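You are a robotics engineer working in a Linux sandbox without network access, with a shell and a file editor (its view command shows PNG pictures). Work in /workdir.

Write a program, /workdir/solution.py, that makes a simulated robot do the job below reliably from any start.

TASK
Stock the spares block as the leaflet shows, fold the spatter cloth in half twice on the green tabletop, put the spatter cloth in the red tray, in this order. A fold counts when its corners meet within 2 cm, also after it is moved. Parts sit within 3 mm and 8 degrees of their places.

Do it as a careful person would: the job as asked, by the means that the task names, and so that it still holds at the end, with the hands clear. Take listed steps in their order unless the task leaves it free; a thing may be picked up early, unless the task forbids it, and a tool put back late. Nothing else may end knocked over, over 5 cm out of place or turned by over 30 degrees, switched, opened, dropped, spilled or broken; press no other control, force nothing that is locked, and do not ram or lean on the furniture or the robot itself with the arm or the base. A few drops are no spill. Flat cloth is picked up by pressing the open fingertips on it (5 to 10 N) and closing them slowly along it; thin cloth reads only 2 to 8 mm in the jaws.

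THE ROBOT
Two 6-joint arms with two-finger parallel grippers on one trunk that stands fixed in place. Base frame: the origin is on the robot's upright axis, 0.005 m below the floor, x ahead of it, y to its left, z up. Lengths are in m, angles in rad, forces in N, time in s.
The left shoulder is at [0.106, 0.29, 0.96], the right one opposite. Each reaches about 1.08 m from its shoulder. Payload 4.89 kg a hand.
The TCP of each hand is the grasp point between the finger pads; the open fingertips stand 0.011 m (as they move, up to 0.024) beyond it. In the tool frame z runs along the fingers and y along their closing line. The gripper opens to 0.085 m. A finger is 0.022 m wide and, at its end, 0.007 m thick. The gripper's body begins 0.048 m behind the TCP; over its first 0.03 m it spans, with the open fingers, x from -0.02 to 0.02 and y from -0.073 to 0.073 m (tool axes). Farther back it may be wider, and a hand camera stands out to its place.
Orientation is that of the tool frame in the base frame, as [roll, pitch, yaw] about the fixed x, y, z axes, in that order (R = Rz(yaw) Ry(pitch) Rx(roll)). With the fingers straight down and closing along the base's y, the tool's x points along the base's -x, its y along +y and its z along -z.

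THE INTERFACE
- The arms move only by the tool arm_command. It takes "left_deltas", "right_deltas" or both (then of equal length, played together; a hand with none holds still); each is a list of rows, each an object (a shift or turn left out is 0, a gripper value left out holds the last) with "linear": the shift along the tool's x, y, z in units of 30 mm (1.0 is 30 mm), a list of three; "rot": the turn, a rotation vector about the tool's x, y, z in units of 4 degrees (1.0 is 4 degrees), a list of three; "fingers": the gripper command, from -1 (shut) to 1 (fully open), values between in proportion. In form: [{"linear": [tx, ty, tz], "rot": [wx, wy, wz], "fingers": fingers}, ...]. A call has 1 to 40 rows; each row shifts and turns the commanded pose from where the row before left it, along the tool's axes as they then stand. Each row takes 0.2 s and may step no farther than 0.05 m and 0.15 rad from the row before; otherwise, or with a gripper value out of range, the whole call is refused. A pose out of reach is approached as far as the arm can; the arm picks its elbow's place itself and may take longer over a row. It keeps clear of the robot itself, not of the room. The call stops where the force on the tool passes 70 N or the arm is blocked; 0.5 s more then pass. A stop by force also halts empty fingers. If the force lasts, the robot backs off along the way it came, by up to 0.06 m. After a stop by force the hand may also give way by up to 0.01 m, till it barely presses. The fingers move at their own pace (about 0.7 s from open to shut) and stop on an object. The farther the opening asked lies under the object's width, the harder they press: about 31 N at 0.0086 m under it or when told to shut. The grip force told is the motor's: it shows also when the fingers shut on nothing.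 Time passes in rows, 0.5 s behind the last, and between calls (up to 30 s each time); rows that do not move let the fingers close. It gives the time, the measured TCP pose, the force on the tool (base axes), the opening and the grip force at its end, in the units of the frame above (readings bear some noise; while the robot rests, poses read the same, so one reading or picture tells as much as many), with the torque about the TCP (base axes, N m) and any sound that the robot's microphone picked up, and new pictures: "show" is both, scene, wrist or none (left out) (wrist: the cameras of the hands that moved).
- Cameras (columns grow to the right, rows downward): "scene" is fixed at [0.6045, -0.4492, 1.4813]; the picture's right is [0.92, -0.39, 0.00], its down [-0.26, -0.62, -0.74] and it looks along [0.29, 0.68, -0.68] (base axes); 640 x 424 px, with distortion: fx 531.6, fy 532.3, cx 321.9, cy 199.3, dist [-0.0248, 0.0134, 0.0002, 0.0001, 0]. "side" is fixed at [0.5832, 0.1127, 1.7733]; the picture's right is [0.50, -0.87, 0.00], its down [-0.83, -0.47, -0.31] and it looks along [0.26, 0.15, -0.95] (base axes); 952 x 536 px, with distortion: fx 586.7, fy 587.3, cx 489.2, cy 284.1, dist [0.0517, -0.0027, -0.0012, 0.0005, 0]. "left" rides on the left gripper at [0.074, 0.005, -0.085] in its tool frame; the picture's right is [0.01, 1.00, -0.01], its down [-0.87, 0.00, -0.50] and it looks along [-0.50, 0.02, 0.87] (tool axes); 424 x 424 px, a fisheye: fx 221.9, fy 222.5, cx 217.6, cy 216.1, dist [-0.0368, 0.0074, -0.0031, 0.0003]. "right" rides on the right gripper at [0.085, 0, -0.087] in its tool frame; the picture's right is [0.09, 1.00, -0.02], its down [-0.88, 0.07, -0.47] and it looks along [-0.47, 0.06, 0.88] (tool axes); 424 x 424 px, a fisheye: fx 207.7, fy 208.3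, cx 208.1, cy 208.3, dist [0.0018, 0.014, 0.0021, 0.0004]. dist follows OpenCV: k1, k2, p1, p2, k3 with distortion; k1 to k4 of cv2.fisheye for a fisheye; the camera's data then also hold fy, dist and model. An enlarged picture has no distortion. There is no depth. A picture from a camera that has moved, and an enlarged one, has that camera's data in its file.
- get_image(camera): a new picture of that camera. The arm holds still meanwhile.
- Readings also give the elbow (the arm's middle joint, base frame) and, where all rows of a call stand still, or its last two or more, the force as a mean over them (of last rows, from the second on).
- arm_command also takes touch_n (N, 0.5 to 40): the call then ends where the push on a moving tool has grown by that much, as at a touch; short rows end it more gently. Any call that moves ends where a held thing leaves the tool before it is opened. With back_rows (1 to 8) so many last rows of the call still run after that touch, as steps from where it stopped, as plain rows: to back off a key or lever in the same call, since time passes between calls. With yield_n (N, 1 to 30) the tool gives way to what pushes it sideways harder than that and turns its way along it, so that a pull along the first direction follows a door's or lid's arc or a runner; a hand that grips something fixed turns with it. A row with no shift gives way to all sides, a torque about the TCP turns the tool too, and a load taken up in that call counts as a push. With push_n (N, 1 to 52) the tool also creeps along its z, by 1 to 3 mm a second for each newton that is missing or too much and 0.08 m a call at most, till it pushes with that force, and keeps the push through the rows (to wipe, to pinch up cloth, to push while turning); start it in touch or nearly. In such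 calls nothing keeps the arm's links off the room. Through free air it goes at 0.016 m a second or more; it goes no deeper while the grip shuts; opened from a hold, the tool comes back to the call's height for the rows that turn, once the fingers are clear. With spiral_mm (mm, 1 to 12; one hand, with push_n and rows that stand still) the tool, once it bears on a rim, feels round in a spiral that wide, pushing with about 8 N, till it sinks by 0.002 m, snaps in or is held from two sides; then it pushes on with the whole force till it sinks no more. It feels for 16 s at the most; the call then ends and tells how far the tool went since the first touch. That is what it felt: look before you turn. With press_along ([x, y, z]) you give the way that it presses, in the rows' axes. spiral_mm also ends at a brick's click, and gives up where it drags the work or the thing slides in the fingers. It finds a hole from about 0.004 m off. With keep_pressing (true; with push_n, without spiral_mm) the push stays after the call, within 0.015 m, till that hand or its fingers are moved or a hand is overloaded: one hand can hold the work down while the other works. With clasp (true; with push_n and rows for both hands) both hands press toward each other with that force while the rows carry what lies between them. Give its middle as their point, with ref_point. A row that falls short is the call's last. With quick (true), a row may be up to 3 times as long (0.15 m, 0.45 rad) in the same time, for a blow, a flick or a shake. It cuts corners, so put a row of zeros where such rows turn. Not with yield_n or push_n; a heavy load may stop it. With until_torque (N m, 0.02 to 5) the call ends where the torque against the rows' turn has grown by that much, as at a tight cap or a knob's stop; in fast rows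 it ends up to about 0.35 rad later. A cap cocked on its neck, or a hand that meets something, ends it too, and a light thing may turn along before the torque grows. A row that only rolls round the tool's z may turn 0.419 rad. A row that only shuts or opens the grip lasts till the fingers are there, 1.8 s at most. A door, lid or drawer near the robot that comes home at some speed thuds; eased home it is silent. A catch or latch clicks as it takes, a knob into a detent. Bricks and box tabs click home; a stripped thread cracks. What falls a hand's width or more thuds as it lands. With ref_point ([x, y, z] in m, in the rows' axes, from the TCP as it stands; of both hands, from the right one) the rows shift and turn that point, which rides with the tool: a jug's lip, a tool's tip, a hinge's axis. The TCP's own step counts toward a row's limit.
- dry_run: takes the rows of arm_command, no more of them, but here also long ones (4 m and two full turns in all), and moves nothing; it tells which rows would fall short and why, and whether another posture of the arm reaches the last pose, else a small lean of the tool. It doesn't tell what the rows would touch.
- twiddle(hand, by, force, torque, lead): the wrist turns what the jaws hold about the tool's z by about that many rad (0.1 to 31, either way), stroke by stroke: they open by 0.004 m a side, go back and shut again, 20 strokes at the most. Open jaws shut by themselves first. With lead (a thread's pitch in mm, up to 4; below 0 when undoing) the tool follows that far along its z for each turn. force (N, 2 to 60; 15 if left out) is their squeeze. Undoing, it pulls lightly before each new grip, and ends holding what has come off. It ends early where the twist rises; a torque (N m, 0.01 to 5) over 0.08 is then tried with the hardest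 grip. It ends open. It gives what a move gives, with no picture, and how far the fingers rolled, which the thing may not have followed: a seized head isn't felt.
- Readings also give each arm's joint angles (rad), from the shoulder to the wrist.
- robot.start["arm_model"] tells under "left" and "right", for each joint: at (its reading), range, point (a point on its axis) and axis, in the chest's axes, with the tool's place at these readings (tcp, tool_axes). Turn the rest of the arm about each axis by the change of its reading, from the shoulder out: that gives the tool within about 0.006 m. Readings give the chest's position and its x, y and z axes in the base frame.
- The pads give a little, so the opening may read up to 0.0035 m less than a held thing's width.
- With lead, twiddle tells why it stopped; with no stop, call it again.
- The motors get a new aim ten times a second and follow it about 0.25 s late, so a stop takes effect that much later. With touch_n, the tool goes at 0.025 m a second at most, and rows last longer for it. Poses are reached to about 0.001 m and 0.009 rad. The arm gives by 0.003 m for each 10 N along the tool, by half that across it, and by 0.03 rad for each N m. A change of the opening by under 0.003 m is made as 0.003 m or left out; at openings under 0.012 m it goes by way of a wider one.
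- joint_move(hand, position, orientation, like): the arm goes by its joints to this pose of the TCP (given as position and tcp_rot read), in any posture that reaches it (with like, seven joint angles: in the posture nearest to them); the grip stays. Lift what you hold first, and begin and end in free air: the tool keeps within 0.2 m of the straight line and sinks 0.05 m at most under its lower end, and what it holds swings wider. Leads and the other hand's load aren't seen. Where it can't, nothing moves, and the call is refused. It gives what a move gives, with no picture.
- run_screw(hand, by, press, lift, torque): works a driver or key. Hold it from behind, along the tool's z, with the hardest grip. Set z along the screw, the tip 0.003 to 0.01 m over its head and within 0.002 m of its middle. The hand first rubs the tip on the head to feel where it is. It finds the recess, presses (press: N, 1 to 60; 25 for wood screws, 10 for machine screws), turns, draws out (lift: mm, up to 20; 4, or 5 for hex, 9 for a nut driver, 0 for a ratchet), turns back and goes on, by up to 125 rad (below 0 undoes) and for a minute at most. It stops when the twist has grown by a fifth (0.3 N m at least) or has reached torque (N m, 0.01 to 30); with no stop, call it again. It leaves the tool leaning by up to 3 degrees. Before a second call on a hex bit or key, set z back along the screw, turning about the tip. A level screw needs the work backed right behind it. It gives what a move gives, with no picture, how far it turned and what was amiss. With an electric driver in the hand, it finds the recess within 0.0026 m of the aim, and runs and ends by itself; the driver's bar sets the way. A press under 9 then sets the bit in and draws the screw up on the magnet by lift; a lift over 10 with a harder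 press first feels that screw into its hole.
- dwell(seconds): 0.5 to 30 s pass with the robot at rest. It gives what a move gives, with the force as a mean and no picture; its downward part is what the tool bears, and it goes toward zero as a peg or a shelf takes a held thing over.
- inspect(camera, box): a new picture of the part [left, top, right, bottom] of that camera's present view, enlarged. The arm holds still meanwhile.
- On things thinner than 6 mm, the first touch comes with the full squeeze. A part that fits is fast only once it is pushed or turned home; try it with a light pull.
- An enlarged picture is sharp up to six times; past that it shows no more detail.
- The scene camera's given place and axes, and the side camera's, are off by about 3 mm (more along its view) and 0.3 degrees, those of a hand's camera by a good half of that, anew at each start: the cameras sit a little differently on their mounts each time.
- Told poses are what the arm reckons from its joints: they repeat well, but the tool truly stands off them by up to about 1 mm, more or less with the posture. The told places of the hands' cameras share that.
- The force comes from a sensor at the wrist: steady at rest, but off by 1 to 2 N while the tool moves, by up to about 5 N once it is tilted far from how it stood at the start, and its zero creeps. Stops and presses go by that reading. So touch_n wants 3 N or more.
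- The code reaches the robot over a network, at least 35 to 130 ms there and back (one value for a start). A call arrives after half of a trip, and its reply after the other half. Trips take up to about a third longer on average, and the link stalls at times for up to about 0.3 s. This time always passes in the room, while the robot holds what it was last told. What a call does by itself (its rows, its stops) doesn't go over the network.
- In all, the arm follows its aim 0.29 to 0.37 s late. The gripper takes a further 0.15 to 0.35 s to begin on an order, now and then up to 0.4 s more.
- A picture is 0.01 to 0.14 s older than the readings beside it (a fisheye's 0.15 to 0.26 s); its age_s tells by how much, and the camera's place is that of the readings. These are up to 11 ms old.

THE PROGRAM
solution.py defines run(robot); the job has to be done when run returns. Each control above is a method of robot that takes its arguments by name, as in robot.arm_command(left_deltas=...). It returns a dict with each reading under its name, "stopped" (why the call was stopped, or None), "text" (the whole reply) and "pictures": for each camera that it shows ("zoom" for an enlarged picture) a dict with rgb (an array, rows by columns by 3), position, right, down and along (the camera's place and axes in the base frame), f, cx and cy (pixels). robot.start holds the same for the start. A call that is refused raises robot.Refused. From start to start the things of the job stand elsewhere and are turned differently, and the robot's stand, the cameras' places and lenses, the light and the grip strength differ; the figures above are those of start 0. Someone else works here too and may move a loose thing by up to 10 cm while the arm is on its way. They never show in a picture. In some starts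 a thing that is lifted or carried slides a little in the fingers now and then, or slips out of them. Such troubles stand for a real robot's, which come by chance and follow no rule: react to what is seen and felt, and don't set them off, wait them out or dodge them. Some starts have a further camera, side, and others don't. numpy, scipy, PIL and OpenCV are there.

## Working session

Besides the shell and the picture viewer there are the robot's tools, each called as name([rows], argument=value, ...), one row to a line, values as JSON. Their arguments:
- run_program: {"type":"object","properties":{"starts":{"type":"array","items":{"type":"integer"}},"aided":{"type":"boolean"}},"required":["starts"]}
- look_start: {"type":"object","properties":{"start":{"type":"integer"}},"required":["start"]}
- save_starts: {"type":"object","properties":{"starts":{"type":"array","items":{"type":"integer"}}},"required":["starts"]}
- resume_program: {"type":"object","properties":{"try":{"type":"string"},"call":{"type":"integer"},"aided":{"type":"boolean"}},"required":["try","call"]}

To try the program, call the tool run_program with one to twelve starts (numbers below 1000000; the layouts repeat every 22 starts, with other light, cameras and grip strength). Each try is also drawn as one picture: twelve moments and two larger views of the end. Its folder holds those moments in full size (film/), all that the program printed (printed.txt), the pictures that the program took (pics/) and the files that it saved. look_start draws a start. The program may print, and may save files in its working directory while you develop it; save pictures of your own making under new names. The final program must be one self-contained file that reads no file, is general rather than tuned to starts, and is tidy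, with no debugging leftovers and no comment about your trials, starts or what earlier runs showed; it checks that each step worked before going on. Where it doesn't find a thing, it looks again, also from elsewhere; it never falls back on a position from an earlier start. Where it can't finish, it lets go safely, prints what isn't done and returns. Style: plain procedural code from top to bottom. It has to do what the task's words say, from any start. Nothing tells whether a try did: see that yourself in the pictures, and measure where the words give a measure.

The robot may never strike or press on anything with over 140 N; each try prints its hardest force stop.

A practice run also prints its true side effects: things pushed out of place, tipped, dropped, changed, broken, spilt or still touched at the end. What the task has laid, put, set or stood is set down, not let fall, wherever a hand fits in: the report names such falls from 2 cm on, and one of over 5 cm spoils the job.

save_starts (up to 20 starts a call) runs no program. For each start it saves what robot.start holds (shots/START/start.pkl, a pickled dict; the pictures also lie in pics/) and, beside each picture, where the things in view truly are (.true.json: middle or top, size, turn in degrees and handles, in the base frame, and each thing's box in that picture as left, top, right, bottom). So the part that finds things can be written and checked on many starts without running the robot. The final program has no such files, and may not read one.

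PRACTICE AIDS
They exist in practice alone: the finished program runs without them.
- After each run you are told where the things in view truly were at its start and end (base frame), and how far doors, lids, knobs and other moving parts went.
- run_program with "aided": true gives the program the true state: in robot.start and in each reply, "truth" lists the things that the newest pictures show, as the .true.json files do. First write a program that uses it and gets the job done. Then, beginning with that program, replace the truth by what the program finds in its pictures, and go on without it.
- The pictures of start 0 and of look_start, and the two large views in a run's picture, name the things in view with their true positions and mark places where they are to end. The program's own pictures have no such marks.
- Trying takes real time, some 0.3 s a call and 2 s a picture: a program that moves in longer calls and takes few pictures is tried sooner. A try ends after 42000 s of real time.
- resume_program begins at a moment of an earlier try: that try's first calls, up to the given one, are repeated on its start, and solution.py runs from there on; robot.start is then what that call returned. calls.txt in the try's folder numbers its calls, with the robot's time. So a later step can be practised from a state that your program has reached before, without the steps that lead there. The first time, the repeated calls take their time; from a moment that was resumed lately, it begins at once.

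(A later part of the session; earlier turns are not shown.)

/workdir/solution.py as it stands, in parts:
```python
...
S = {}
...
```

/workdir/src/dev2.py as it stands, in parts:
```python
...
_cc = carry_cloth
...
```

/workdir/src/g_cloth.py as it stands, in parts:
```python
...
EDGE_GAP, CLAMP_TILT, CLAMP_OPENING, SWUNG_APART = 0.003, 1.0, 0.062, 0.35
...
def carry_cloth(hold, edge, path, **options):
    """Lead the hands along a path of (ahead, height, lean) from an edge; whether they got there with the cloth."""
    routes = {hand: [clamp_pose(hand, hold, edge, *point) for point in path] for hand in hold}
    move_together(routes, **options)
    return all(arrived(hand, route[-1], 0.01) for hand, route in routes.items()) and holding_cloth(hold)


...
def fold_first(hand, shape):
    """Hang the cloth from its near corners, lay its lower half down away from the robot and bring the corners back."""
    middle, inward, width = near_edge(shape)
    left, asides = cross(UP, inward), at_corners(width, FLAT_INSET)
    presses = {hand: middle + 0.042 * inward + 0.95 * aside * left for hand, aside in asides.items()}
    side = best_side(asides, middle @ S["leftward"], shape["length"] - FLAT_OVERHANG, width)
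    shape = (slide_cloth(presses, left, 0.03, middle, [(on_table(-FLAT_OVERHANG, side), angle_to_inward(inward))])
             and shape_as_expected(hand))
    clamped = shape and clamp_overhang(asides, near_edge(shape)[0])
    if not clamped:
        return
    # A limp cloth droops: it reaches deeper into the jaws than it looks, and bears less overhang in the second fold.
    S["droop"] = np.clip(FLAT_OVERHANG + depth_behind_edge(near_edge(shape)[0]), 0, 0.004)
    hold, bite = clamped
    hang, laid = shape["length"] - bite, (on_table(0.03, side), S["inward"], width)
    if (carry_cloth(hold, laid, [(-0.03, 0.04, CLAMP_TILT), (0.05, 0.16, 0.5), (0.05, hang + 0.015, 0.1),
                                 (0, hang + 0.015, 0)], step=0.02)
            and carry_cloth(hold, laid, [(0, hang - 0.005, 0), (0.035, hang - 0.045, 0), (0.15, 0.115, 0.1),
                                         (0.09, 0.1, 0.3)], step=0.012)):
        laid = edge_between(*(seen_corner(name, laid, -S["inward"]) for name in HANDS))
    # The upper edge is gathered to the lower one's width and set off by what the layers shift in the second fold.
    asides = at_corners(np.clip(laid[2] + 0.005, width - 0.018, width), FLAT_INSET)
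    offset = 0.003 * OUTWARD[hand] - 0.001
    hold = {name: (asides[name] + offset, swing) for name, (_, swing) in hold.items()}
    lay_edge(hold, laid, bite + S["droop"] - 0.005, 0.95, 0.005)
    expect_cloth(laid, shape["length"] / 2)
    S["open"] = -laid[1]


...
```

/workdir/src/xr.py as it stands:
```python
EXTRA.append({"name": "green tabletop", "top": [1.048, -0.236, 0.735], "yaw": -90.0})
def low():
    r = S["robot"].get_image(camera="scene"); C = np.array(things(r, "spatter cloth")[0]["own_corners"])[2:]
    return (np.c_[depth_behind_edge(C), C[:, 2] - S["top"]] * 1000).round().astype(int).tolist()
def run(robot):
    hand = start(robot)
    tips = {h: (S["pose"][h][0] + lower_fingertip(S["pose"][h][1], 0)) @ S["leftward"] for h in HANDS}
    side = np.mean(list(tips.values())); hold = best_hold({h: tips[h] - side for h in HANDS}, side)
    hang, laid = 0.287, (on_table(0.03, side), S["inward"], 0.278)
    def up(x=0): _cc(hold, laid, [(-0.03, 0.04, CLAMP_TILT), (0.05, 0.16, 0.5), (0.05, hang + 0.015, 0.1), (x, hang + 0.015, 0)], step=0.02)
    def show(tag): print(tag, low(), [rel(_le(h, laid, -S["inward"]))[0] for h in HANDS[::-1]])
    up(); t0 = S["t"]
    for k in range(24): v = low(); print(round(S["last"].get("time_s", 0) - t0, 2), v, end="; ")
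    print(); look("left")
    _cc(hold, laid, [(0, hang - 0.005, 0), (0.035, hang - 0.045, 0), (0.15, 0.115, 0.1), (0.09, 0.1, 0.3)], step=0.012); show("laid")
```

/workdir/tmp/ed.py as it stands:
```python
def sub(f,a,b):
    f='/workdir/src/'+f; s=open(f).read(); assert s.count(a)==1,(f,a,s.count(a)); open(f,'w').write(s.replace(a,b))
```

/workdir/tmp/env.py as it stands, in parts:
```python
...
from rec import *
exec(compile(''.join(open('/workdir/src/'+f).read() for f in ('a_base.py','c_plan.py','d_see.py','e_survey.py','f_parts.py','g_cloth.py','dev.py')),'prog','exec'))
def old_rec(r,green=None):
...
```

resume_program(try="092_start228", call=191, aided=true)

```text
start 228: the program ran to its end; ended at 414 s after 33 calls; force stops 0; side effects: kit cloth is still touched; picture: runs/093_start228/film.png
truly, at the start (base frame, m): spares block middle [0.845, 0.504, 0.758], turned -82.0 degrees; gas nozzle middle [0.745, 0.622, 0.761], turned -8.0 degrees; contact tip middle [0.782, 0.377, 0.741], turned 59.0 degrees; gas nozzle middle [0.772, 0.454, 0.761], turned 175.0 degrees; contact tip middle [0.777, 0.31, 0.741], turned 82.0 degrees; gas nozzle middle [0.722, 0.286, 0.761], turned -32.0 degrees; contact tip middle [0.865, 0.361, 0.741], turned 82.0 degrees; gas nozzle middle [0.828, 0.613, 0.761], turned -80.0 degrees; contact tip middle [0.839, 0.307, 0.741], turned 85.0 degrees; spatter cloth middle [0.947, 0.153, 0.737], its own corners [[0.805, 0.298, 0.736], [0.794, 0.019, 0.737], [1.088, 0.024, 0.736], [1.093, 0.269, 0.736]], 98% lying open; green tabletop top [1.048, -0.236, 0.735], turned -90.0 degrees; red tray top [1.021, 0.456, 0.739], turned -89.0 degrees; short steel tube middle [0.676, 0.719, 0.795], turned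 -73.0 degrees; spacer sleeve middle [0.546, 0.87, 0.751], turned 33.0 degrees; jig star knob middle [0.48, 0.872, 0.748], turned -136.0 degrees; round frame foot middle [0.399, 0.875, 0.756], turned 22.0 degrees
truly, at the end (base frame, m): spares block middle [0.838, 0.468, 0.758], turned -82.0 degrees; gas nozzle middle [0.855, 0.492, 0.784], turned -10.0 degrees; contact tip middle [0.826, 0.405, 0.769], turned 107.0 degrees; gas nozzle middle [0.86, 0.451, 0.784], turned -112.0 degrees; contact tip middle [0.815, 0.486, 0.769], turned 73.0 degrees; gas nozzle middle [0.849, 0.532, 0.784], turned 61.0 degrees; contact tip middle [0.809, 0.526, 0.769], turned 121.0 degrees; gas nozzle middle [0.866, 0.41, 0.784], turned -152.0 degrees; contact tip middle [0.82, 0.445, 0.769], turned 60.0 degrees; spatter cloth middle [0.813, 0.16, 0.76], its own corners [[0.813, 0.298, 0.853], [0.814, 0.02, 0.85], [0.732, 0.032, 0.739], [0.732, 0.291, 0.736]], 49% lying open; green tabletop top [1.048, -0.236, 0.735], turned -90.0 degrees; red tray top [1.021, 0.456, 0.739], turned -89.0 degrees; red tray middle [1.021, 0.456, 0.753], turned -89.0 degrees; blue work t-shirt middle [0.866, -0.268, 0.758], its own corners (two of the hem, then the upper outer ends) [[0.938, -0.069, 0.737], [0.863, -0.21, 0.737], [0.981, -0.3, 0.748], [0.94, -0.141, 0.751]], the middle of its top edge [0.882, -0.429, 0.776], 23% lying open
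-403.3 [[5, 24], [15, 28]]; -403.3 [[18, 23], [30, 28]]; -403.3 [[28, 23], [43, 28]]; -403.3 [[42, 23], [52, 28]]; -403.3 [[46, 23], [50, 28]]; -403.3 [[37, 23], [37, 28]]; -403.3 [[24, 23], [27, 28]]; -403.3 [[15, 23], [23, 28]]; -403.3 [[14, 23], [25, 28]]; -403.3 [[21, 23], [31, 28]]; -403.3 [[27, 23], [39, 28]]; -403.3 [[33, 23], [45, 28]]; -403.3 [[37, 23], [43, 28]]; -403.3 [[34, 23], [36, 28]]; -403.3 [[27, 23], [31, 28]]; -403.3 [[22, 23], [30, 28]]; -403.3 [[21, 23], [31, 28]]; -403.3 [[24, 23], [34, 28]]; -403.3 [[28, 23], [37, 28]]; -403.3 [[30, 23], [39, 28]]; -403.3 [[31, 23], [38, 28]]; -403.3 [[30, 23], [36, 28]]; -403.3 [[29, 23], [34, 28]]; -403.3 [[27, 23], [33, 28]]; 
laid [[34, 4], [34, 1]] [29, 29]
```

```bash
cd /workdir && python - <<'E'
s=open('src/xr.py').read(); s=s[:s.index("    up(); t0")]
s+='''    OLD = [(0, hang - 0.005, 0), (0.035, hang - 0.045, 0), (0.15, 0.115, 0.1), (0.09, 0.1, 0.3)]
    NEW = [(0.06, hang - 0.04, 0), (0.15, 0.115, 0.1), (0.09, 0.1, 0.3)]
    def again(x):
        _cc(hold, laid, [(0.1, 0.2, 0.1), (x + 0.06, hang + 0.015, 0.1)], step=0.02); _cc(hold, laid, [(x, hang + 0.015, 0)], step=0.031)
    up(); _cc(hold, laid, OLD, step=0.012); show("as run")
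    for name, x, path in (("old", 0, OLD), ("new", -0.04, NEW)):
        for k in (0, 2, 4, 6):
            again(x); v = [low()[0][0] for _ in range(k)]
            _cc(hold, laid, path, step=0.012); show(f"{name} {v}")
    again(-0.04); robot.dwell(seconds=3); _cc(hold, laid, NEW, step=0.012); show("new, still")
'''
open('src/xr.py','w').write(s)
E
./mk dev2 xr
```

```text
(no output)
```

resume_program(try="092_start228", call=191, aided=true)

```text
start 228: the program ran to its end; ended at 520 s after 87 calls; force stops 0; side effects: kit cloth is still touched; picture: runs/094_start228/film.png
truly, at the start (base frame, m): spares block middle [0.845, 0.504, 0.758], turned -82.0 degrees; gas nozzle middle [0.745, 0.622, 0.761], turned -8.0 degrees; contact tip middle [0.782, 0.377, 0.741], turned 59.0 degrees; gas nozzle middle [0.772, 0.454, 0.761], turned 175.0 degrees; contact tip middle [0.777, 0.31, 0.741], turned 82.0 degrees; gas nozzle middle [0.722, 0.286, 0.761], turned -32.0 degrees; contact tip middle [0.865, 0.361, 0.741], turned 82.0 degrees; gas nozzle middle [0.828, 0.613, 0.761], turned -80.0 degrees; contact tip middle [0.839, 0.307, 0.741], turned 85.0 degrees; spatter cloth middle [0.947, 0.153, 0.737], its own corners [[0.805, 0.298, 0.736], [0.794, 0.019, 0.737], [1.088, 0.024, 0.736], [1.093, 0.269, 0.736]], 98% lying open; green tabletop top [1.048, -0.236, 0.735], turned -90.0 degrees; red tray top [1.021, 0.456, 0.739], turned -89.0 degrees; short steel tube middle [0.676, 0.719, 0.795], turned -73.0 degrees; spacer sleeve middle [0.546, 0.87, 0.751], turned 33.0 degrees; jig star knob middle [0.48, 0.872, 0.748], turned -136.0 degrees; round frame foot middle [0.399, 0.875, 0.756], turned 22.0 degrees
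truly, at the end (base frame, m): spares block middle [0.838, 0.468, 0.758], turned -82.0 degrees; gas nozzle middle [0.855, 0.492, 0.784], turned -10.0 degrees; contact tip middle [0.826, 0.405, 0.769], turned 107.0 degrees; gas nozzle middle [0.86, 0.451, 0.784], turned -112.0 degrees; contact tip middle [0.815, 0.486, 0.769], turned 73.0 degrees; gas nozzle middle [0.849, 0.532, 0.784], turned 61.0 degrees; contact tip middle [0.809, 0.526, 0.769], turned 121.0 degrees; gas nozzle middle [0.866, 0.41, 0.784], turned -152.0 degrees; contact tip middle [0.82, 0.445, 0.769], turned 60.0 degrees; spatter cloth middle [0.811, 0.159, 0.761], its own corners [[0.813, 0.296, 0.853], [0.813, 0.021, 0.848], [0.742, 0.032, 0.736], [0.733, 0.292, 0.737]], 47% lying open; green tabletop top [1.048, -0.236, 0.735], turned -90.0 degrees; red tray top [1.021, 0.456, 0.739], turned -89.0 degrees; red tray middle [1.021, 0.456, 0.753], turned -89.0 degrees; blue work t-shirt middle [0.866, -0.268, 0.758], its own corners (two of the hem, then the upper outer ends) [[0.938, -0.069, 0.737], [0.863, -0.21, 0.737], [0.981, -0.3, 0.748], [0.94, -0.141, 0.751]], the middle of its top edge [0.882, -0.429, 0.776], 23% lying open
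as run [[27, 4], [32, 1]] [23, 26]
old [] [[20, 4], [27, 1]] [15, 21]
old [-19, 1] [[22, 4], [33, 1]] [17, 27]
old [-20, 1, 29, 56] [[46, 5], [48, 1]] [42, 43]
old [-6, 24, 51, 58, 41, 18] [[25, 1], [9, 1]] [7, 6]
new [] [[45, 1], [37, 2]] [30, 34]
new [-55, -22] [[55, 1], [46, 2]] [41, 41]
new [-56, -26, 12, 32] [[44, 1], [34, 2]] [29, 31]
new [-54, -22, 13, 33, 36, 20] [[40, 1], [24, 2]] [25, 20]
new, still [[44, 1], [35, 2]] [30, 30]
```

```bash
cd /workdir && python - <<'E'
s=open('src/xr.py').read(); s=s[:s.index("    up(); _cc")]
s+='''    up(-0.04); robot.dwell(seconds=3); _cc(hold, laid, NEW, step=0.012); show("new, still")
    again(0); robot.dwell(seconds=3); _cc(hold, laid, OLD, step=0.012); show("old, still")
    for name, x, path, ks in (("new", -0.04, NEW, (0, 2, 4, 5, 6, 7)), ("old", 0, OLD, (5, 7, 6))):
        for k in ks:
            again(x); v = [low()[0][0] for _ in range(k)]
            _cc(hold, laid, path, step=0.012); show(f"{name} {k}")
'''
open('src/xr.py','w').write(s)
E
./mk dev2 xr
```

```text
(no output)
```

resume_program(try="092_start228", call=191, aided=true)

```text
start 228: the program ran to its end; ended at 539 s after 112 calls; force stops 0; side effects: kit cloth is still touched; picture: runs/095_start228/film.png
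truly, at the start (base frame, m): spares block middle [0.845, 0.504, 0.758], turned -82.0 degrees; gas nozzle middle [0.745, 0.622, 0.761], turned -8.0 degrees; contact tip middle [0.782, 0.377, 0.741], turned 59.0 degrees; gas nozzle middle [0.772, 0.454, 0.761], turned 175.0 degrees; contact tip middle [0.777, 0.31, 0.741], turned 82.0 degrees; gas nozzle middle [0.722, 0.286, 0.761], turned -32.0 degrees; contact tip middle [0.865, 0.361, 0.741], turned 82.0 degrees; gas nozzle middle [0.828, 0.613, 0.761], turned -80.0 degrees; contact tip middle [0.839, 0.307, 0.741], turned 85.0 degrees; spatter cloth middle [0.947, 0.153, 0.737], its own corners [[0.805, 0.298, 0.736], [0.794, 0.019, 0.737], [1.088, 0.024, 0.736], [1.093, 0.269, 0.736]], 98% lying open; green tabletop top [1.048, -0.236, 0.735], turned -90.0 degrees; red tray top [1.021, 0.456, 0.739], turned -89.0 degrees; short steel tube middle [0.676, 0.719, 0.795], turned -73.0 degrees; spacer sleeve middle [0.546, 0.87, 0.751], turned 33.0 degrees; jig star knob middle [0.48, 0.872, 0.748], turned -136.0 degrees; round frame foot middle [0.399, 0.875, 0.756], turned 22.0 degrees
truly, at the end (base frame, m): spares block middle [0.838, 0.468, 0.758], turned -82.0 degrees; gas nozzle middle [0.855, 0.492, 0.784], turned -10.0 degrees; contact tip middle [0.826, 0.405, 0.769], turned 107.0 degrees; gas nozzle middle [0.86, 0.451, 0.784], turned -112.0 degrees; contact tip middle [0.815, 0.486, 0.769], turned 73.0 degrees; gas nozzle middle [0.849, 0.532, 0.784], turned 61.0 degrees; contact tip middle [0.809, 0.526, 0.769], turned 121.0 degrees; gas nozzle middle [0.866, 0.41, 0.784], turned -152.0 degrees; contact tip middle [0.82, 0.445, 0.769], turned 60.0 degrees; spatter cloth middle [0.814, 0.16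, 0.76], its own corners [[0.814, 0.297, 0.853], [0.813, 0.02, 0.849], [0.735, 0.032, 0.739], [0.729, 0.292, 0.736]], 50% lying open; green tabletop top [1.048, -0.236, 0.735], turned -90.0 degrees; red tray top [1.021, 0.456, 0.739], turned -89.0 degrees; red tray middle [1.021, 0.456, 0.753], turned -89.0 degrees; blue work t-shirt middle [0.866, -0.268, 0.758], its own corners (two of the hem, then the upper outer ends) [[0.938, -0.069, 0.737], [0.863, -0.21, 0.737], [0.981, -0.3, 0.748], [0.94, -0.141, 0.751]], the middle of its top edge [0.882, -0.429, 0.776], 23% lying open
new, still [[37, 3], [45, 1]] [33, 39]
old, still [[33, 3], [39, 1]] [29, 34]
new 0 [[36, 4], [45, 1]] [32, 39]
new 2 [[51, 4], [47, 1]] [48, 42]
new 4 [[43, 4], [40, 1]] [40, 35]
new 5 [[39, 4], [36, 1]] [35, 31]
new 6 [[31, 4], [36, 1]] [27, 30]
new 7 [[26, 4], [31, 1]] [21, 24]
old 5 [[44, 3], [42, 1]] [41, 37]
old 7 [[32, 3], [31, 1]] [29, 26]
old 6 [[37, 4], [31, 1]] [33, 26]
```

```bash
cd /workdir/tmp && python - <<'E'
from ed import sub
sub('g_cloth.py',"""    if (carry_cloth(hold, laid, [(-0.03, 0.04, CLAMP_TILT), (0.05, 0.16, 0.5), (0.05, hang + 0.015, 0.1),
                                 (0, hang + 0.015, 0)], step=0.02)
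            and carry_cloth(hold, laid, [(0, hang - 0.005, 0), (0.035, hang - 0.045, 0), (0.15, 0.115, 0.1),
                                         (0.09, 0.1, 0.3)], step=0.012)):
""","""    hung = carry_cloth(hold, laid, [(-0.03, 0.04, CLAMP_TILT), (0.05, 0.16, 0.5), (0.05, hang + 0.015, 0.1),
                                    (-0.04, hang + 0.015, 0)], step=0.02)
    # The lower edge has to stop swinging and meet the table at a slant, or it may tuck under.
    S["robot"].dwell(seconds=3)
    if hung and carry_cloth(hold, laid, [(0.06, hang - 0.04, 0), (0.15, 0.115, 0.1), (0.09, 0.1, 0.3)], step=0.012):
""")
E
cd .. && ./fin && awk 'length>130' solution.py; grep -n " $" solution.py; cp solution.py tmp/solution_096.py
```

```text
 1831 11181 89134 solution.py
```

run_program(starts=[236,237,238,239,240,241,242,243,244,245,246])

```text
start 236: the program ran to its end; ended at 593 s after 252 calls; force stops 0; side effects: none; picture: runs/096_start236/film.png
truly, at the start (base frame, m): spares block middle [0.74, 0.445, 0.756], turned -80.0 degrees; gas nozzle middle [0.694, 0.599, 0.759], turned 132.0 degrees; contact tip middle [0.632, 0.348, 0.739], turned 108.0 degrees; gas nozzle middle [0.637, 0.388, 0.759], turned 160.0 degrees; contact tip middle [0.678, 0.291, 0.739], turned 105.0 degrees; gas nozzle middle [0.612, 0.255, 0.759], turned -161.0 degrees; contact tip middle [0.818, 0.295, 0.739], turned 73.0 degrees; gas nozzle middle [0.644, 0.514, 0.759], turned -138.0 degrees; contact tip middle [0.746, 0.287, 0.739], turned 85.0 degrees; spatter cloth middle [0.855, 0.124, 0.735], its own corners [[0.706, 0.261, 0.734], [0.711, -0.018, 0.735], [1.004, 0.003, 0.734], [0.996, 0.247, 0.734]], 97% lying open; green tabletop top [0.922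, -0.259, 0.733], turned -91.0 degrees; red tray top [0.927, 0.425, 0.737], turned -87.0 degrees; blue work t-shirt middle [0.739, -0.287, 0.756], its own corners (two of the hem, then the upper outer ends) [[0.815, -0.09, 0.735], [0.737, -0.229, 0.735], [0.854, -0.322, 0.746], [0.816, -0.162, 0.749]], the middle of its top edge [0.752, -0.449, 0.774], 23% lying open; spacer sleeve middle [0.461, 0.858, 0.75], turned 49.0 degrees
truly, at the end (base frame, m): spares block middle [0.74, 0.445, 0.756], turned -80.0 degrees; gas nozzle middle [0.763, 0.429, 0.782], turned 146.0 degrees; contact tip middle [0.708, 0.502, 0.767], turned 89.0 degrees; gas nozzle middle [0.755, 0.469, 0.782], turned -111.0 degrees; contact tip middle [0.716, 0.461, 0.767], turned 75.0 degrees; gas nozzle middle [0.749, 0.509, 0.782], turned -69.0 degrees; contact tip middle [0.73, 0.381, 0.767], turned 135.0 degrees; gas nozzle middle [0.77, 0.389, 0.782], turned -143.0 degrees; contact tip middle [0.723, 0.421, 0.767], turned 74.0 degrees; spatter cloth middle [0.915, 0.418, 0.741], its own corners [[0.858, 0.352, 0.74], [0.854, 0.35, 0.741], [0.859, 0.357, 0.743], [0.858, 0.355, 0.738]], 25% lying open; green tabletop top [0.922, -0.259, 0.733], turned -91.0 degrees; red tray top [0.927, 0.425, 0.737], turned -87.0 degrees

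start 237: the program ran to its end; ended at 573 s after 253 calls; force stops 0; side effects: none; picture: runs/096_start237/film.png
truly, at the start (base frame, m): spares block middle [0.799, 0.39, 0.761], turned -99.0 degrees; gas nozzle middle [0.689, 0.375, 0.763], turned 46.0 degrees; contact tip middle [0.697, 0.318, 0.745], turned 111.0 degrees; gas nozzle middle [0.685, 0.497, 0.763], turned -178.0 degrees; contact tip middle [0.705, 0.249, 0.745], turned 76.0 degrees; gas nozzle middle [0.727, 0.402, 0.763], turned 118.0 degrees; contact tip middle [0.798, 0.281, 0.745], turned 85.0 degrees; gas nozzle middle [0.657, 0.259, 0.763], turned 125.0 degrees; contact tip middle [0.773, 0.243, 0.745], turned 99.0 degrees; spatter cloth middle [0.793, 0.066, 0.741], its own corners [[0.654, 0.213, 0.74], [0.639, -0.065, 0.741], [0.932, -0.064, 0.74], [0.941, 0.178, 0.74]], 96% lying open; green tabletop top [0.932, -0.325, 0.739], turned -94.0 degrees; red tray top [0.975, 0.35, 0.743], turned -104.0 degrees; oil can middle [0.483, 0.69, 0.832], turned 125.0 degrees; blue work t-shirt middle [0.747, -0.341, 0.762], its own corners (two of the hem, then the upper outer ends) [[0.836, -0.149, 0.74], [0.749, -0.283, 0.74], [0.859, -0.383, 0.751], [0.832, -0.221, 0.755]], the middle of its top edge [0.75, -0.504, 0.78], 23% lying open
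truly, at the end (base frame, m): spares block middle [0.799, 0.39, 0.761], turned -99.0 degrees; gas nozzle middle [0.821, 0.406, 0.786], turned 97.0 degrees; contact tip middle [0.777, 0.373, 0.771], turned 150.0 degrees; gas nozzle middle [0.815, 0.368, 0.786], turned -172.0 degrees; contact tip middle [0.77, 0.335, 0.771], turned 120.0 degrees; gas nozzle middle [0.828, 0.444, 0.786], turned 175.0 degrees; contact tip middle [0.79, 0.451, 0.771], turned 118.0 degrees; gas nozzle middle [0.808, 0.329, 0.786], turned -173.0 degrees; contact tip middle [0.783, 0.412, 0.771], turned 120.0 degrees; spatter cloth middle [0.964, 0.34, 0.748], its own corners [[0.889, 0.297, 0.75], [0.884, 0.3, 0.752], [0.89, 0.302, 0.754], [0.892, 0.297, 0.744]], 26% lying open; green tabletop top [0.932, -0.325, 0.739], turned -94.0 degrees; red tray top [0.975, 0.35, 0.743], turned -104.0 degrees; oil can middle [0.483, 0.69, 0.832], turned 125.0 degrees

start 238: the program ran to its end; ended at 37 s after 23 calls; force stops 0; side effects: none; picture: runs/096_start238/film.png
truly, at the start (base frame, m): spares block middle [0.798, 0.404, 0.77], turned -107.0 degrees; gas nozzle middle [0.738, 0.516, 0.772], turned 54.0 degrees; contact tip middle [0.75, 0.26, 0.752], turned 79.0 degrees; gas nozzle middle [0.717, 0.438, 0.772], turned 152.0 degrees; contact tip middle [0.701, 0.223, 0.752], turned 79.0 degrees; gas nozzle middle [0.672, 0.19, 0.772], turned 72.0 degrees; contact tip middle [0.827, 0.277, 0.752], turned 89.0 degrees; gas nozzle middle [0.696, 0.332, 0.772], turned -40.0 degrees; contact tip middle [0.811, 0.245, 0.752], turned 88.0 degrees; spatter cloth middle [0.813, 0.035, 0.747], its own corners [[0.689, 0.194, 0.747], [0.648, -0.081, 0.748],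 [0.94, -0.108, 0.747], [0.972, 0.134, 0.747]], 98% lying open; green tabletop top [0.935, -0.363, 0.746], turned -96.0 degrees; red tray top [1.009, 0.325, 0.75], turned -96.0 degrees; degreaser spray bottle middle [0.522, 0.685, 0.858], turned 150.0 degrees; blue work t-shirt middle [0.75, -0.373, 0.768], its own corners (two of the hem, then the upper outer ends) [[0.845, -0.185, 0.747], [0.754, -0.315, 0.747], [0.861, -0.419, 0.758], [0.839, -0.256, 0.762]], the middle of its top edge [0.747, -0.536, 0.787], 23% lying open
truly, at the end (base frame, m): spares block middle [0.798, 0.404, 0.77], turned -107.0 degrees; gas nozzle middle [0.738, 0.516, 0.772], turned 54.0 degrees; contact tip middle [0.75, 0.26, 0.752], turned 79.0 degrees; gas nozzle middle [0.717, 0.438, 0.772], turned 152.0 degrees; contact tip middle [0.701, 0.223, 0.752], turned 79.0 degrees; gas nozzle middle [0.672, 0.19, 0.772], turned 72.0 degrees; contact tip middle [0.827, 0.277, 0.752], turned 89.0 degrees; gas nozzle middle [0.696, 0.332, 0.772], turned -40.0 degrees; contact tip middle [0.811, 0.245, 0.752], turned 88.0 degrees; spatter cloth middle [0.813, 0.035, 0.747], its own corners [[0.689, 0.194, 0.747], [0.648, -0.081, 0.748], [0.94, -0.108, 0.747], [0.972, 0.134, 0.747]], 98% lying open; green tabletop top [0.935, -0.363, 0.746], turned -96.0 degrees; red tray top [1.009, 0.325, 0.75], turned -96.0 degrees; degreaser spray bottle middle [0.522, 0.685, 0.858], turned 150.0 degrees
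Stopped: the tabletop could not be felt. Not done: stock the spares block; fold the spatter cloth twice and put it in the red tray.

start 239: the program ran to its end; ended at 546 s after 247 calls; force stops 0; side effects: none; picture: runs/096_start239/film.png
truly, at the start (base frame, m): spares block middle [0.733, 0.531, 0.758], turned -79.0 degrees; gas nozzle middle [0.587, 0.34, 0.761], turned 126.0 degrees; contact tip middle [0.639, 0.408, 0.741], turned 134.0 degrees; gas nozzle middle [0.631, 0.586, 0.761], turned 137.0 degrees; contact tip middle [0.667, 0.354, 0.741], turned 106.0 degrees; gas nozzle middle [0.588, 0.614, 0.761], turned 72.0 degrees; contact tip middle [0.798, 0.389, 0.741], turned 110.0 degrees; gas nozzle middle [0.615, 0.537, 0.761], turned -164.0 degrees; contact tip middle [0.739, 0.359, 0.741], turned 96.0 degrees; spatter cloth middle [0.826, 0.189, 0.737], its own corners [[0.661, 0.305, 0.736], [0.701, 0.029, 0.738], [0.989, 0.087, 0.736], [0.95, 0.329, 0.736]], 97% lying open; green tabletop top [0.991, -0.169, 0.736], turned -83.0 degrees; red tray top [0.934, 0.495, 0.739], turned -81.0 degrees; short steel tube middle [0.527, 0.792, 0.796], turned 128.0 degrees; water bottle middle [0.777, 0.808, 0.871], turned -52.0 degrees
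truly, at the end (base frame, m): spares block middle [0.733, 0.531, 0.758], turned -79.0 degrees; gas nozzle middle [0.749, 0.554, 0.784], turned -145.0 degrees; contact tip middle [0.717, 0.508, 0.769], turned 74.0 degrees; gas nozzle middle [0.764, 0.475, 0.784], turned 63.0 degrees; contact tip middle [0.709, 0.547, 0.769], turned 165.0 degrees; gas nozzle middle [0.756, 0.516, 0.784], turned 66.0 degrees; contact tip middle [0.725, 0.468, 0.769], turned -76.0 degrees; gas nozzle middle [0.742, 0.594, 0.784], turned -123.0 degrees; contact tip middle [0.702, 0.587, 0.769], turned 134.0 degrees; spatter cloth middle [0.912, 0.505, 0.743], its own corners [[0.848, 0.567, 0.742], [0.845, 0.562, 0.743], [0.85, 0.557, 0.746], [0.851, 0.566, 0.74]], 25% lying open; green tabletop top [0.991, -0.169, 0.736], turned -83.0 degrees; red tray top [0.934, 0.495, 0.739], turned -81.0 degrees

start 240: the program ran to its end; ended at 590 s after 265 calls; force stops 0; side effects: none; picture: runs/096_start240/film.png
truly, at the start (base frame, m): spares block middle [0.898, -0.146, 0.767], turned -116.0 degrees; gas nozzle middle [0.838, -0.044, 0.769], turned -120.0 degrees; contact tip middle [0.76, -0.191, 0.75], turned 43.0 degrees; gas nozzle middle [0.816, -0.138, 0.769], turned -116.0 degrees; contact tip middle [0.744, -0.296, 0.75], turned 49.0 degrees; gas nozzle middle [0.736, -0.144, 0.769], turned 33.0 degrees; contact tip middle [0.82, -0.242, 0.75], turned 49.0 degrees; gas nozzle middle [0.999, -0.095, 0.769], turned 75.0 degrees; contact tip middle [0.743, -0.239, 0.75], turned 36.0 degrees; spatter cloth middle [0.676, -0.446, 0.746], its own corners [[0.66, -0.245, 0.746], [0.473, -0.451, 0.747], [0.701, -0.636, 0.746], [0.863, -0.451, 0.746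]], 96% lying open; green tabletop top [0.538, -0.833, 0.745], turned -132.0 degrees; red tray top [1.004, -0.313, 0.749], turned -156.0 degrees; blue work t-shirt middle [0.382, -0.733, 0.767], its own corners (two of the hem, then the upper outer ends) [[0.57, -0.636, 0.746], [0.419, -0.688, 0.746], [0.445, -0.835, 0.757], [0.523, -0.69, 0.761]], the middle of its top edge [0.284, -0.862, 0.786], 23% lying open; water bottle middle [0.847, 0.201, 0.881], turned 61.0 degrees
truly, at the end (base frame, m): spares block middle [0.898, -0.146, 0.767], turned -116.0 degrees; gas nozzle middle [0.907, -0.172, 0.791], turned 52.0 degrees; contact tip middle [0.889, -0.12, 0.777], turned 89.0 degrees; gas nozzle middle [0.923, -0.137, 0.791], turned -53.0 degrees; contact tip middle [0.854, -0.19, 0.777], turned 105.0 degrees; gas nozzle middle [0.89, -0.207, 0.791], turned 68.0 degrees; contact tip middle [0.906, -0.086, 0.777], turned 44.0 degrees; gas nozzle middle [0.942, -0.103, 0.791], turned 98.0 degrees; contact tip middle [0.872, -0.155, 0.777], turned 60.0 degrees; spatter cloth middle [0.996, -0.303, 0.754], its own corners [[0.909, -0.284, 0.755], [0.907, -0.283, 0.753], [0.913, -0.285, 0.751], [0.913, -0.282, 0.759]], 26% lying open; green tabletop top [0.538, -0.833, 0.745], turned -132.0 degrees; red tray top [1.004, -0.313, 0.749], turned -156.0 degrees

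start 241: the program ran to its end; ended at 545 s after 248 calls; force stops 0; side effects: none; picture: runs/096_start241/film.png
truly, at the start (base frame, m): spares block middle [0.836, -0.181, 0.755], turned -157.0 degrees; gas nozzle middle [0.841, -0.101, 0.757], turned -178.0 degrees; contact tip middle [0.743, -0.232, 0.738], turned 34.0 degrees; gas nozzle middle [0.699, -0.195, 0.757], turned -89.0 degrees; contact tip middle [0.687, -0.25, 0.738], turned 32.0 degrees; gas nozzle middle [0.903, -0.068, 0.757], turned -58.0 degrees; contact tip middle [0.808, -0.277, 0.738], turned 31.0 degrees; gas nozzle middle [0.992, -0.159, 0.757], turned -89.0 degrees; contact tip middle [0.748, -0.311, 0.738], turned 66.0 degrees; spatter cloth middle [0.721, -0.525, 0.733], its own corners [[0.735, -0.324, 0.733], [0.52, -0.501, 0.734], [0.719, -0.717, 0.733], [0.905, -0.558, 0.733]], 98% lying open; green tabletop top [0.462, -0.828, 0.732], turned -140.0 degrees; red tray top [0.963, -0.398, 0.736], turned -129.0 degrees; blue work t-shirt middle [0.321, -0.707, 0.754], its own corners (two of the hem, then the upper outer ends) [[0.521, -0.637, 0.733], [0.364, -0.668, 0.733], [0.369, -0.817, 0.744], [0.467, -0.684, 0.748]], the middle of its top edge [0.207, -0.822, 0.773], 23% lying open; degreaser spray bottle middle [0.849, 0.18, 0.844], turned -71.0 degrees
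truly, at the end (base frame, m): spares block middle [0.836, -0.181, 0.755], turned -157.0 degrees; gas nozzle middle [0.864, -0.192, 0.78], turned -97.0 degrees; contact tip middle [0.847, -0.154, 0.765], turned 14.0 degrees; gas nozzle middle [0.826, -0.208, 0.78], turned -74.0 degrees; contact tip middle [0.772, -0.186, 0.765], turned 15.0 degrees; gas nozzle middle [0.788, -0.223, 0.78], turned -52.0 degrees; contact tip middle [0.885, -0.138, 0.765], turned -1.0 degrees; gas nozzle middle [0.9, -0.176, 0.78], turned -75.0 degrees; contact tip middle [0.809, -0.17, 0.765], turned 15.0 degrees; spatter cloth middle [0.951, -0.395, 0.741], its own corners [[0.862, -0.414, 0.741], [0.864, -0.416, 0.739], [0.871, -0.413, 0.737], [0.866, -0.409, 0.745]], 26% lying open; green tabletop top [0.462, -0.828, 0.732], turned -140.0 degrees; red tray top [0.963, -0.398, 0.736], turned -129.0 degrees

start 242: the program ran to its end; ended at 585 s after 258 calls; force stops 0; side effects: none; picture: runs/096_start242/film.png
truly, at the start (base frame, m): spares block middle [0.782, 0.428, 0.768], turned -89.0 degrees; gas nozzle middle [0.697, 0.427, 0.77], turned 29.0 degrees; contact tip middle [0.712, 0.316, 0.751], turned 72.0 degrees; gas nozzle middle [0.663, 0.437, 0.77], turned 27.0 degrees; contact tip middle [0.703, 0.269, 0.751], turned 111.0 degrees; gas nozzle middle [0.666, 0.379, 0.77], turned 136.0 degrees; contact tip middle [0.897, 0.223, 0.751], turned 66.0 degrees; gas nozzle middle [0.701, 0.361, 0.77], turned 2.0 degrees; contact tip middle [0.778, 0.238, 0.751], turned 54.0 degrees; spatter cloth middle [0.795, 0.078, 0.746], its own corners [[0.662, 0.23, 0.746], [0.636, -0.047, 0.747], [0.929, -0.058, 0.746], [0.948, 0.186, 0.746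]], 96% lying open; green tabletop top [0.943, -0.328, 0.745], turned -93.0 degrees; red tray top [0.978, 0.371, 0.749], turned -94.0 degrees; black paint tin middle [0.504, 0.686, 0.805], turned 22.0 degrees; blue work t-shirt middle [0.759, -0.35, 0.767], its own corners (two of the hem, then the upper outer ends) [[0.843, -0.156, 0.746], [0.759, -0.292, 0.746], [0.872, -0.389, 0.757], [0.841, -0.227, 0.761]], the middle of its top edge [0.765, -0.512, 0.786], 23% lying open
truly, at the end (base frame, m): spares block middle [0.78, 0.429, 0.768], turned -88.0 degrees; gas nozzle middle [0.799, 0.49, 0.794], turned -16.0 degrees; contact tip middle [0.762, 0.366, 0.779], turned 78.0 degrees; gas nozzle middle [0.8, 0.45, 0.794], turned 103.0 degrees; contact tip middle [0.759, 0.449, 0.779], turned 179.0 degrees; gas nozzle middle [0.801, 0.409, 0.794], turned 157.0 degrees; contact tip middle [0.761, 0.407, 0.779], turned 78.0 degrees; gas nozzle middle [0.804, 0.367, 0.794], turned 22.0 degrees; contact tip middle [0.757, 0.489, 0.779], turned 150.0 degrees; spatter cloth middle [0.968, 0.372, 0.752], its own corners [[0.911, 0.438, 0.751], [0.908, 0.439, 0.753], [0.914, 0.434, 0.756], [0.911, 0.436, 0.75]], 26% lying open; green tabletop top [0.943, -0.328, 0.745], turned -93.0 degrees; red tray top [0.978, 0.371, 0.749], turned -94.0 degrees; black paint tin middle [0.504, 0.686, 0.805], turned 22.0 degrees

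start 243: the program ran to its end; ended at 592 s after 253 calls; force stops 0; side effects: none; picture: runs/096_start243/film.png
truly, at the start (base frame, m): spares block middle [0.92, 0.103, 0.768], turned 63.0 degrees; gas nozzle middle [0.85, -0.041, 0.771], turned -51.0 degrees; contact tip middle [0.79, -0.091, 0.75], turned 45.0 degrees; gas nozzle middle [0.801, -0.019, 0.771], turned 28.0 degrees; contact tip middle [0.754, -0.117, 0.75], turned 52.0 degrees; gas nozzle middle [0.665, -0.146, 0.771], turned -169.0 degrees; contact tip middle [0.852, -0.124, 0.75], turned 57.0 degrees; gas nozzle middle [0.918, -0.035, 0.771], turned 39.0 degrees; contact tip middle [0.832, -0.168, 0.75], turned 55.0 degrees; spatter cloth middle [0.768, -0.36, 0.746], its own corners [[0.753, -0.158, 0.745], [0.566, -0.365, 0.746], [0.794, -0.549, 0.745], [0.955, -0.365, 0.745]], 97% lying open; green tabletop top [0.611, -0.714, 0.744], turned -129.0 degrees; red tray top [1.023, -0.206, 0.748], turned -134.0 degrees; black paint tin middle [0.797, 0.347, 0.805], turned 136.0 degrees; blue work t-shirt middle [0.45, -0.623, 0.767], its own corners (two of the hem, then the upper outer ends) [[0.631, -0.516, 0.745], [0.484, -0.577, 0.745], [0.518, -0.722, 0.756], [0.587, -0.572, 0.76]], the middle of its top edge [0.359, -0.759, 0.785], 23% lying open
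truly, at the end (base frame, m): spares block middle [0.921, 0.103, 0.768], turned 62.0 degrees; gas nozzle middle [0.933, 0.169, 0.795], turned 21.0 degrees; contact tip middle [0.97, 0.149, 0.779], turned 142.0 degrees; gas nozzle middle [0.893, 0.093, 0.795], turned 86.0 degrees; contact tip middle [0.93, 0.074, 0.779], turned 91.0 degrees; gas nozzle middle [0.872, 0.056, 0.795], turned -95.0 degrees; contact tip middle [0.95, 0.112, 0.779], turned 135.0 degrees; gas nozzle middle [0.913, 0.132, 0.795], turned 141.0 degrees; contact tip middle [0.909, 0.036, 0.779], turned 60.0 degrees; spatter cloth middle [1.011, -0.202, 0.754], its own corners [[0.922, -0.216, 0.754], [0.918, -0.217, 0.753], [0.927, -0.216, 0.75], [0.927, -0.212, 0.757]], 26% lying open; green tabletop top [0.611, -0.714, 0.744], turned -129.0 degrees; red tray top [1.023, -0.206, 0.748], turned -134.0 degrees; blue work t-shirt middle [0.45, -0.623, 0.767], its own corners (two of the hem, then the upper outer ends) [[0.631, -0.516, 0.745], [0.484, -0.577, 0.745], [0.518, -0.722, 0.756], [0.587, -0.572, 0.76]], the middle of its top edge [0.359, -0.759, 0.785], 23% lying open

start 244: the program ran to its end; ended at 567 s after 253 calls; force stops 0; side effects: none; picture: runs/096_start244/film.png
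truly, at the start (base frame, m): spares block middle [0.831, -0.123, 0.756], turned -128.0 degrees; gas nozzle middle [0.589, -0.283, 0.759], turned -60.0 degrees; contact tip middle [0.715, -0.18, 0.739], turned 61.0 degrees; gas nozzle middle [0.776, -0.064, 0.759], turned -110.0 degrees; contact tip middle [0.688, -0.205, 0.739], turned 43.0 degrees; gas nozzle middle [0.828, -0.01, 0.759], turned 2.0 degrees; contact tip middle [0.762, -0.225, 0.739], turned 40.0 degrees; gas nozzle middle [0.734, -0.132, 0.759], turned 159.0 degrees; contact tip middle [0.752, -0.295, 0.739], turned 43.0 degrees; spatter cloth middle [0.696, -0.425, 0.735], its own corners [[0.673, -0.226, 0.734], [0.494, -0.437, 0.736], [0.729, -0.614, 0.734], [0.883, -0.421, 0.734]], 97% lying open; green tabletop top [0.562, -0.831, 0.734], turned -128.0 degrees; red tray top [0.971, -0.263, 0.738], turned -135.0 degrees; short steel tube middle [0.713, 0.196, 0.794], turned -109.0 degrees; water bottle middle [0.911, 0.138, 0.869], turned 82.0 degrees; blue work t-shirt middle [0.399, -0.742, 0.756], its own corners (two of the hem, then the upper outer ends) [[0.579, -0.632, 0.735], [0.433, -0.695, 0.735], [0.469, -0.839, 0.746], [0.536, -0.689, 0.75]], the middle of its top edge [0.311, -0.879, 0.774], 23% lying open
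truly, at the end (base frame, m): spares block middle [0.831, -0.123, 0.756], turned -128.0 degrees; gas nozzle middle [0.809, -0.184, 0.782], turned -23.0 degrees; contact tip middle [0.827, -0.095, 0.767], turned 44.0 degrees; gas nozzle middle [0.834, -0.152, 0.782], turned -52.0 degrees; contact tip middle [0.777, -0.159, 0.767], turned 45.0 degrees; gas nozzle middle [0.859, -0.12, 0.782], turned 92.0 degrees; contact tip middle [0.852, -0.063, 0.767], turned 29.0 degrees; gas nozzle middle [0.884, -0.088, 0.782], turned -137.0 degrees; contact tip middle [0.802, -0.127, 0.767], turned 43.0 degrees; spatter cloth middle [0.956, -0.26, 0.743], its own corners [[0.868, -0.271, 0.743], [0.864, -0.272, 0.741], [0.873, -0.269, 0.739], [0.872, -0.265, 0.747]], 26% lying open; green tabletop top [0.562, -0.831, 0.734], turned -128.0 degrees; red tray top [0.971, -0.263, 0.738], turned -135.0 degrees; round frame foot middle [0.667, 0.486, 0.753], turned 18.0 degrees

start 245: the program ran to its end; ended at 565 s after 248 calls; force stops 0; side effects: none; picture: runs/096_start245/film.png
truly, at the start (base frame, m): spares block middle [0.808, 0.37, 0.766], turned -88.0 degrees; gas nozzle middle [0.734, 0.411, 0.769], turned -30.0 degrees; contact tip middle [0.747, 0.266, 0.75], turned 69.0 degrees; gas nozzle middle [0.728, 0.49, 0.769], turned -54.0 degrees; contact tip middle [0.697, 0.226, 0.75], turned 79.0 degrees; gas nozzle middle [0.744, 0.35, 0.769], turned -34.0 degrees; contact tip middle [0.792, 0.183, 0.75], turned 87.0 degrees; gas nozzle middle [0.682, 0.306, 0.769], turned -128.0 degrees; contact tip middle [0.913, 0.191, 0.75], turned 83.0 degrees; spatter cloth middle [0.88, 0.034, 0.745], its own corners [[0.741, 0.181, 0.745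], [0.726, -0.097, 0.746], [1.019, -0.097, 0.745], [1.028, 0.147, 0.745]], 97% lying open; green tabletop top [0.934, -0.369, 0.744], turned -96.0 degrees; red tray top [0.994, 0.322, 0.748], turned -112.0 degrees; water bottle middle [0.57, 0.681, 0.88], turned 150.0 degrees; spacer sleeve middle [0.566, 0.784, 0.76], turned -43.0 degrees
truly, at the end (base frame, m): spares block middle [0.808, 0.37, 0.766], turned -88.0 degrees; gas nozzle middle [0.828, 0.35, 0.791], turned 65.0 degrees; contact tip middle [0.79, 0.309, 0.777], turned 120.0 degrees; gas nozzle middle [0.827, 0.391, 0.791], turned -23.0 degrees; contact tip middle [0.786, 0.429, 0.777], turned 148.0 degrees; gas nozzle middle [0.829, 0.311, 0.791], turned -33.0 degrees; contact tip middle [0.787, 0.389, 0.777], turned 151.0 degrees; gas nozzle middle [0.826, 0.429, 0.791], turned -38.0 degrees; contact tip middle [0.788, 0.349, 0.777], turned 60.0 degrees; spatter cloth middle [0.978, 0.308, 0.751], its own corners [[0.895, 0.279, 0.751], [0.895, 0.286, 0.751], [0.902, 0.287, 0.754], [0.898, 0.28, 0.749]], 26% lying open; green tabletop top [0.934, -0.369, 0.744], turned -96.0 degrees; red tray top [0.994, 0.322, 0.748], turned -112.0 degrees; water bottle middle [0.57, 0.681, 0.88], turned 150.0 degrees

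start 246: the program ran to its end; ended at 563 s after 247 calls; force stops 0; side effects: none; picture: runs/096_start246/film.png
truly, at the start (base frame, m): spares block middle [0.802, 0.411, 0.761], turned -108.0 degrees; gas nozzle middle [0.691, 0.477, 0.764], turned -157.0 degrees; contact tip middle [0.685, 0.263, 0.743], turned 88.0 degrees; gas nozzle middle [0.735, 0.471, 0.764], turned 104.0 degrees; contact tip middle [0.803, 0.188, 0.743], turned 88.0 degrees; gas nozzle middle [0.693, 0.332, 0.764], turned 106.0 degrees; contact tip middle [0.823, 0.262, 0.743], turned 90.0 degrees; gas nozzle middle [0.673, 0.359, 0.764], turned -139.0 degrees; contact tip middle [0.734, 0.227, 0.743], turned 83.0 degrees; spatter cloth middle [0.855, 0.032, 0.739], its own corners [[0.718, 0.18, 0.738], [0.7, -0.098, 0.74], [0.993, -0.101, 0.738], [1.005, 0.14, 0.738]], 97% lying open; green tabletop top [0.924, -0.36, 0.738], turned -95.0 degrees; red tray top [0.995, 0.284, 0.741], turned -102.0 degrees; flanged bronze bush middle [0.579, 0.802, 0.751], turned -16.0 degrees
truly, at the end (base frame, m): spares block middle [0.802, 0.411, 0.761], turned -108.0 degrees; gas nozzle middle [0.803, 0.344, 0.788], turned -173.0 degrees; contact tip middle [0.763, 0.357, 0.772], turned 32.0 degrees; gas nozzle middle [0.841, 0.464, 0.788], turned 22.0 degrees; contact tip middle [0.775, 0.397, 0.772], turned 88.0 degrees; gas nozzle middle [0.829, 0.425, 0.788], turned -142.0 degrees; contact tip middle [0.801, 0.477, 0.772], turned -164.0 degrees; gas nozzle middle [0.816, 0.385, 0.788], turned -81.0 degrees; contact tip middle [0.788, 0.437, 0.772], turned 121.0 degrees; spatter cloth middle [0.985, 0.299, 0.745], its own corners [[0.938, 0.376, 0.744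], [0.939, 0.377, 0.746], [0.945, 0.371, 0.748], [0.943, 0.372, 0.742]], 26% lying open; green tabletop top [0.924, -0.36, 0.738], turned -95.0 degrees; red tray top [0.995, 0.284, 0.741], turned -102.0 degrees
```

```bash
cd /workdir; mkdir -p tmp/src_096; cp src/[a-h]_*.py tmp/src_096/; grep -n "tabletop could not" -B24 -A5 src/e_survey.py; cat runs/096_start238/calls.txt | awk '{printf "%s %s %s; ",$1,$2,substr($4,1,3)}'; grep -n "feel_table\|feel_top" src/[a-h]_*.py; grep -n "require(" src/[a-h]_*.py | cut -c1-150
```

```text
112-                    and all(np.linalg.norm(cross(along_part(other, 0.022) - waist, unit(picture["position"] - waist)))
113-                            > 0.009 for other in S["loose"])):
114-                S["loose"].append(part)
115-        if sum(part["support"] > 0.45 for part in S["loose"]) + len(S["seated"]) == 8:
116-            break
117-
118-
119-def looks_bare(hand, point):
120-    red, blue, _, seen = top_view(zoom(hand, point, 0.045), grid(point, 0.014, 0.001))
121-    return np.mean(seen & (red - blue > 0.25)) < 0.03
122-
123-
124-def touch_table(hand):
125-    """The table's height as the fingertips feel it at a free place."""
126-    block = on_block(0.0, 0.0, 0.0)
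127-    for _, point in free_places(None, block) + free_places(None, block, (0.1, 0.14, 0.18, 0.22)):
128-        p, R = tip_pose(point, view_pose(hand, point, fingertip(0))[1], 0)
129-        if (pose_cost(hand, (p, R), 0, obstacles(point)) < 1.5 and looks_bare(hand, point)
130-                and go(hand, route_to(hand, raised((p, R), 0.05)), opening=0)):
131-            touched = move(hand, [raised((p, R), -0.014)], step=0.002, touch_n=4)["stopped"]
132-            error = (S["pose"][hand][0] - p)[2]
133-            move(hand, [raised((p, R), 0.09)])
134-            if touched and error < 0.006:
135-                return S["top"] + error
136:    raise RuntimeError("the tabletop could not be felt")
137-
138-
139-def solve_sightings(sightings, top, doubt):
140-    """The block's middle, its scale and the errors of the camera's mount that best suit sightings of the block."""
141-    rows = [np.diag([0, 0, 1 / doubt, 0] + [1 / 0.002] * 3 + [1 / 0.003] * 3)]
1 4.5 arm; 2 4.8 get; 3 6.2 arm; 4 6.4 get; 5 6.9 ins; 6 10.8 arm; 7 11.0 ins; 8 12.6 arm; 9 12.7 ins; 10 16.0 arm; 11 16.1 ins; 12 19.3 arm; 13 19.5 ins; 14 23.5 arm; 15 23.7 get; 16 24.1 ins; 17 25.1 ins; 18 26.9 ins; 19 28.2 ins; 20 29.6 ins; 21 31.3 ins; 22 32.5 ins; 23 37.3 arm; src/e_survey.py:5:def require(condition, trouble):
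src/e_survey.py:64:        require(azimuth is not None, "the red tray on the green tabletop was not found")
src/e_survey.py:93:    require(any(overlook(hand, attempt) for attempt in range(3)), "the spares block or the cloth was not found")
src/e_survey.py:177:    require(sightings, "the spares block could not be measured")
src/f_parts.py:58:    require(not (S["taken"] and holding(hand)), "a part could not be put back")
src/f_parts.py:138:            require(S["setbacks"] < 16 and fruitless < 6, f"a {kind['name']} could not be {'seated' if part else 'found'}")
src/g_cloth.py:206:    require(hold, "the table's edge is out of reach")
src/g_cloth.py:214:        require(touched, "the table's edge could not be felt")
src/g_cloth.py:387:        require(folds is not None, "the cloth lies in a heap")
src/g_cloth.py:390:        require(depth_in(S["tray"], centre) < -0.03, "the cloth lies on the tray's rim")
```

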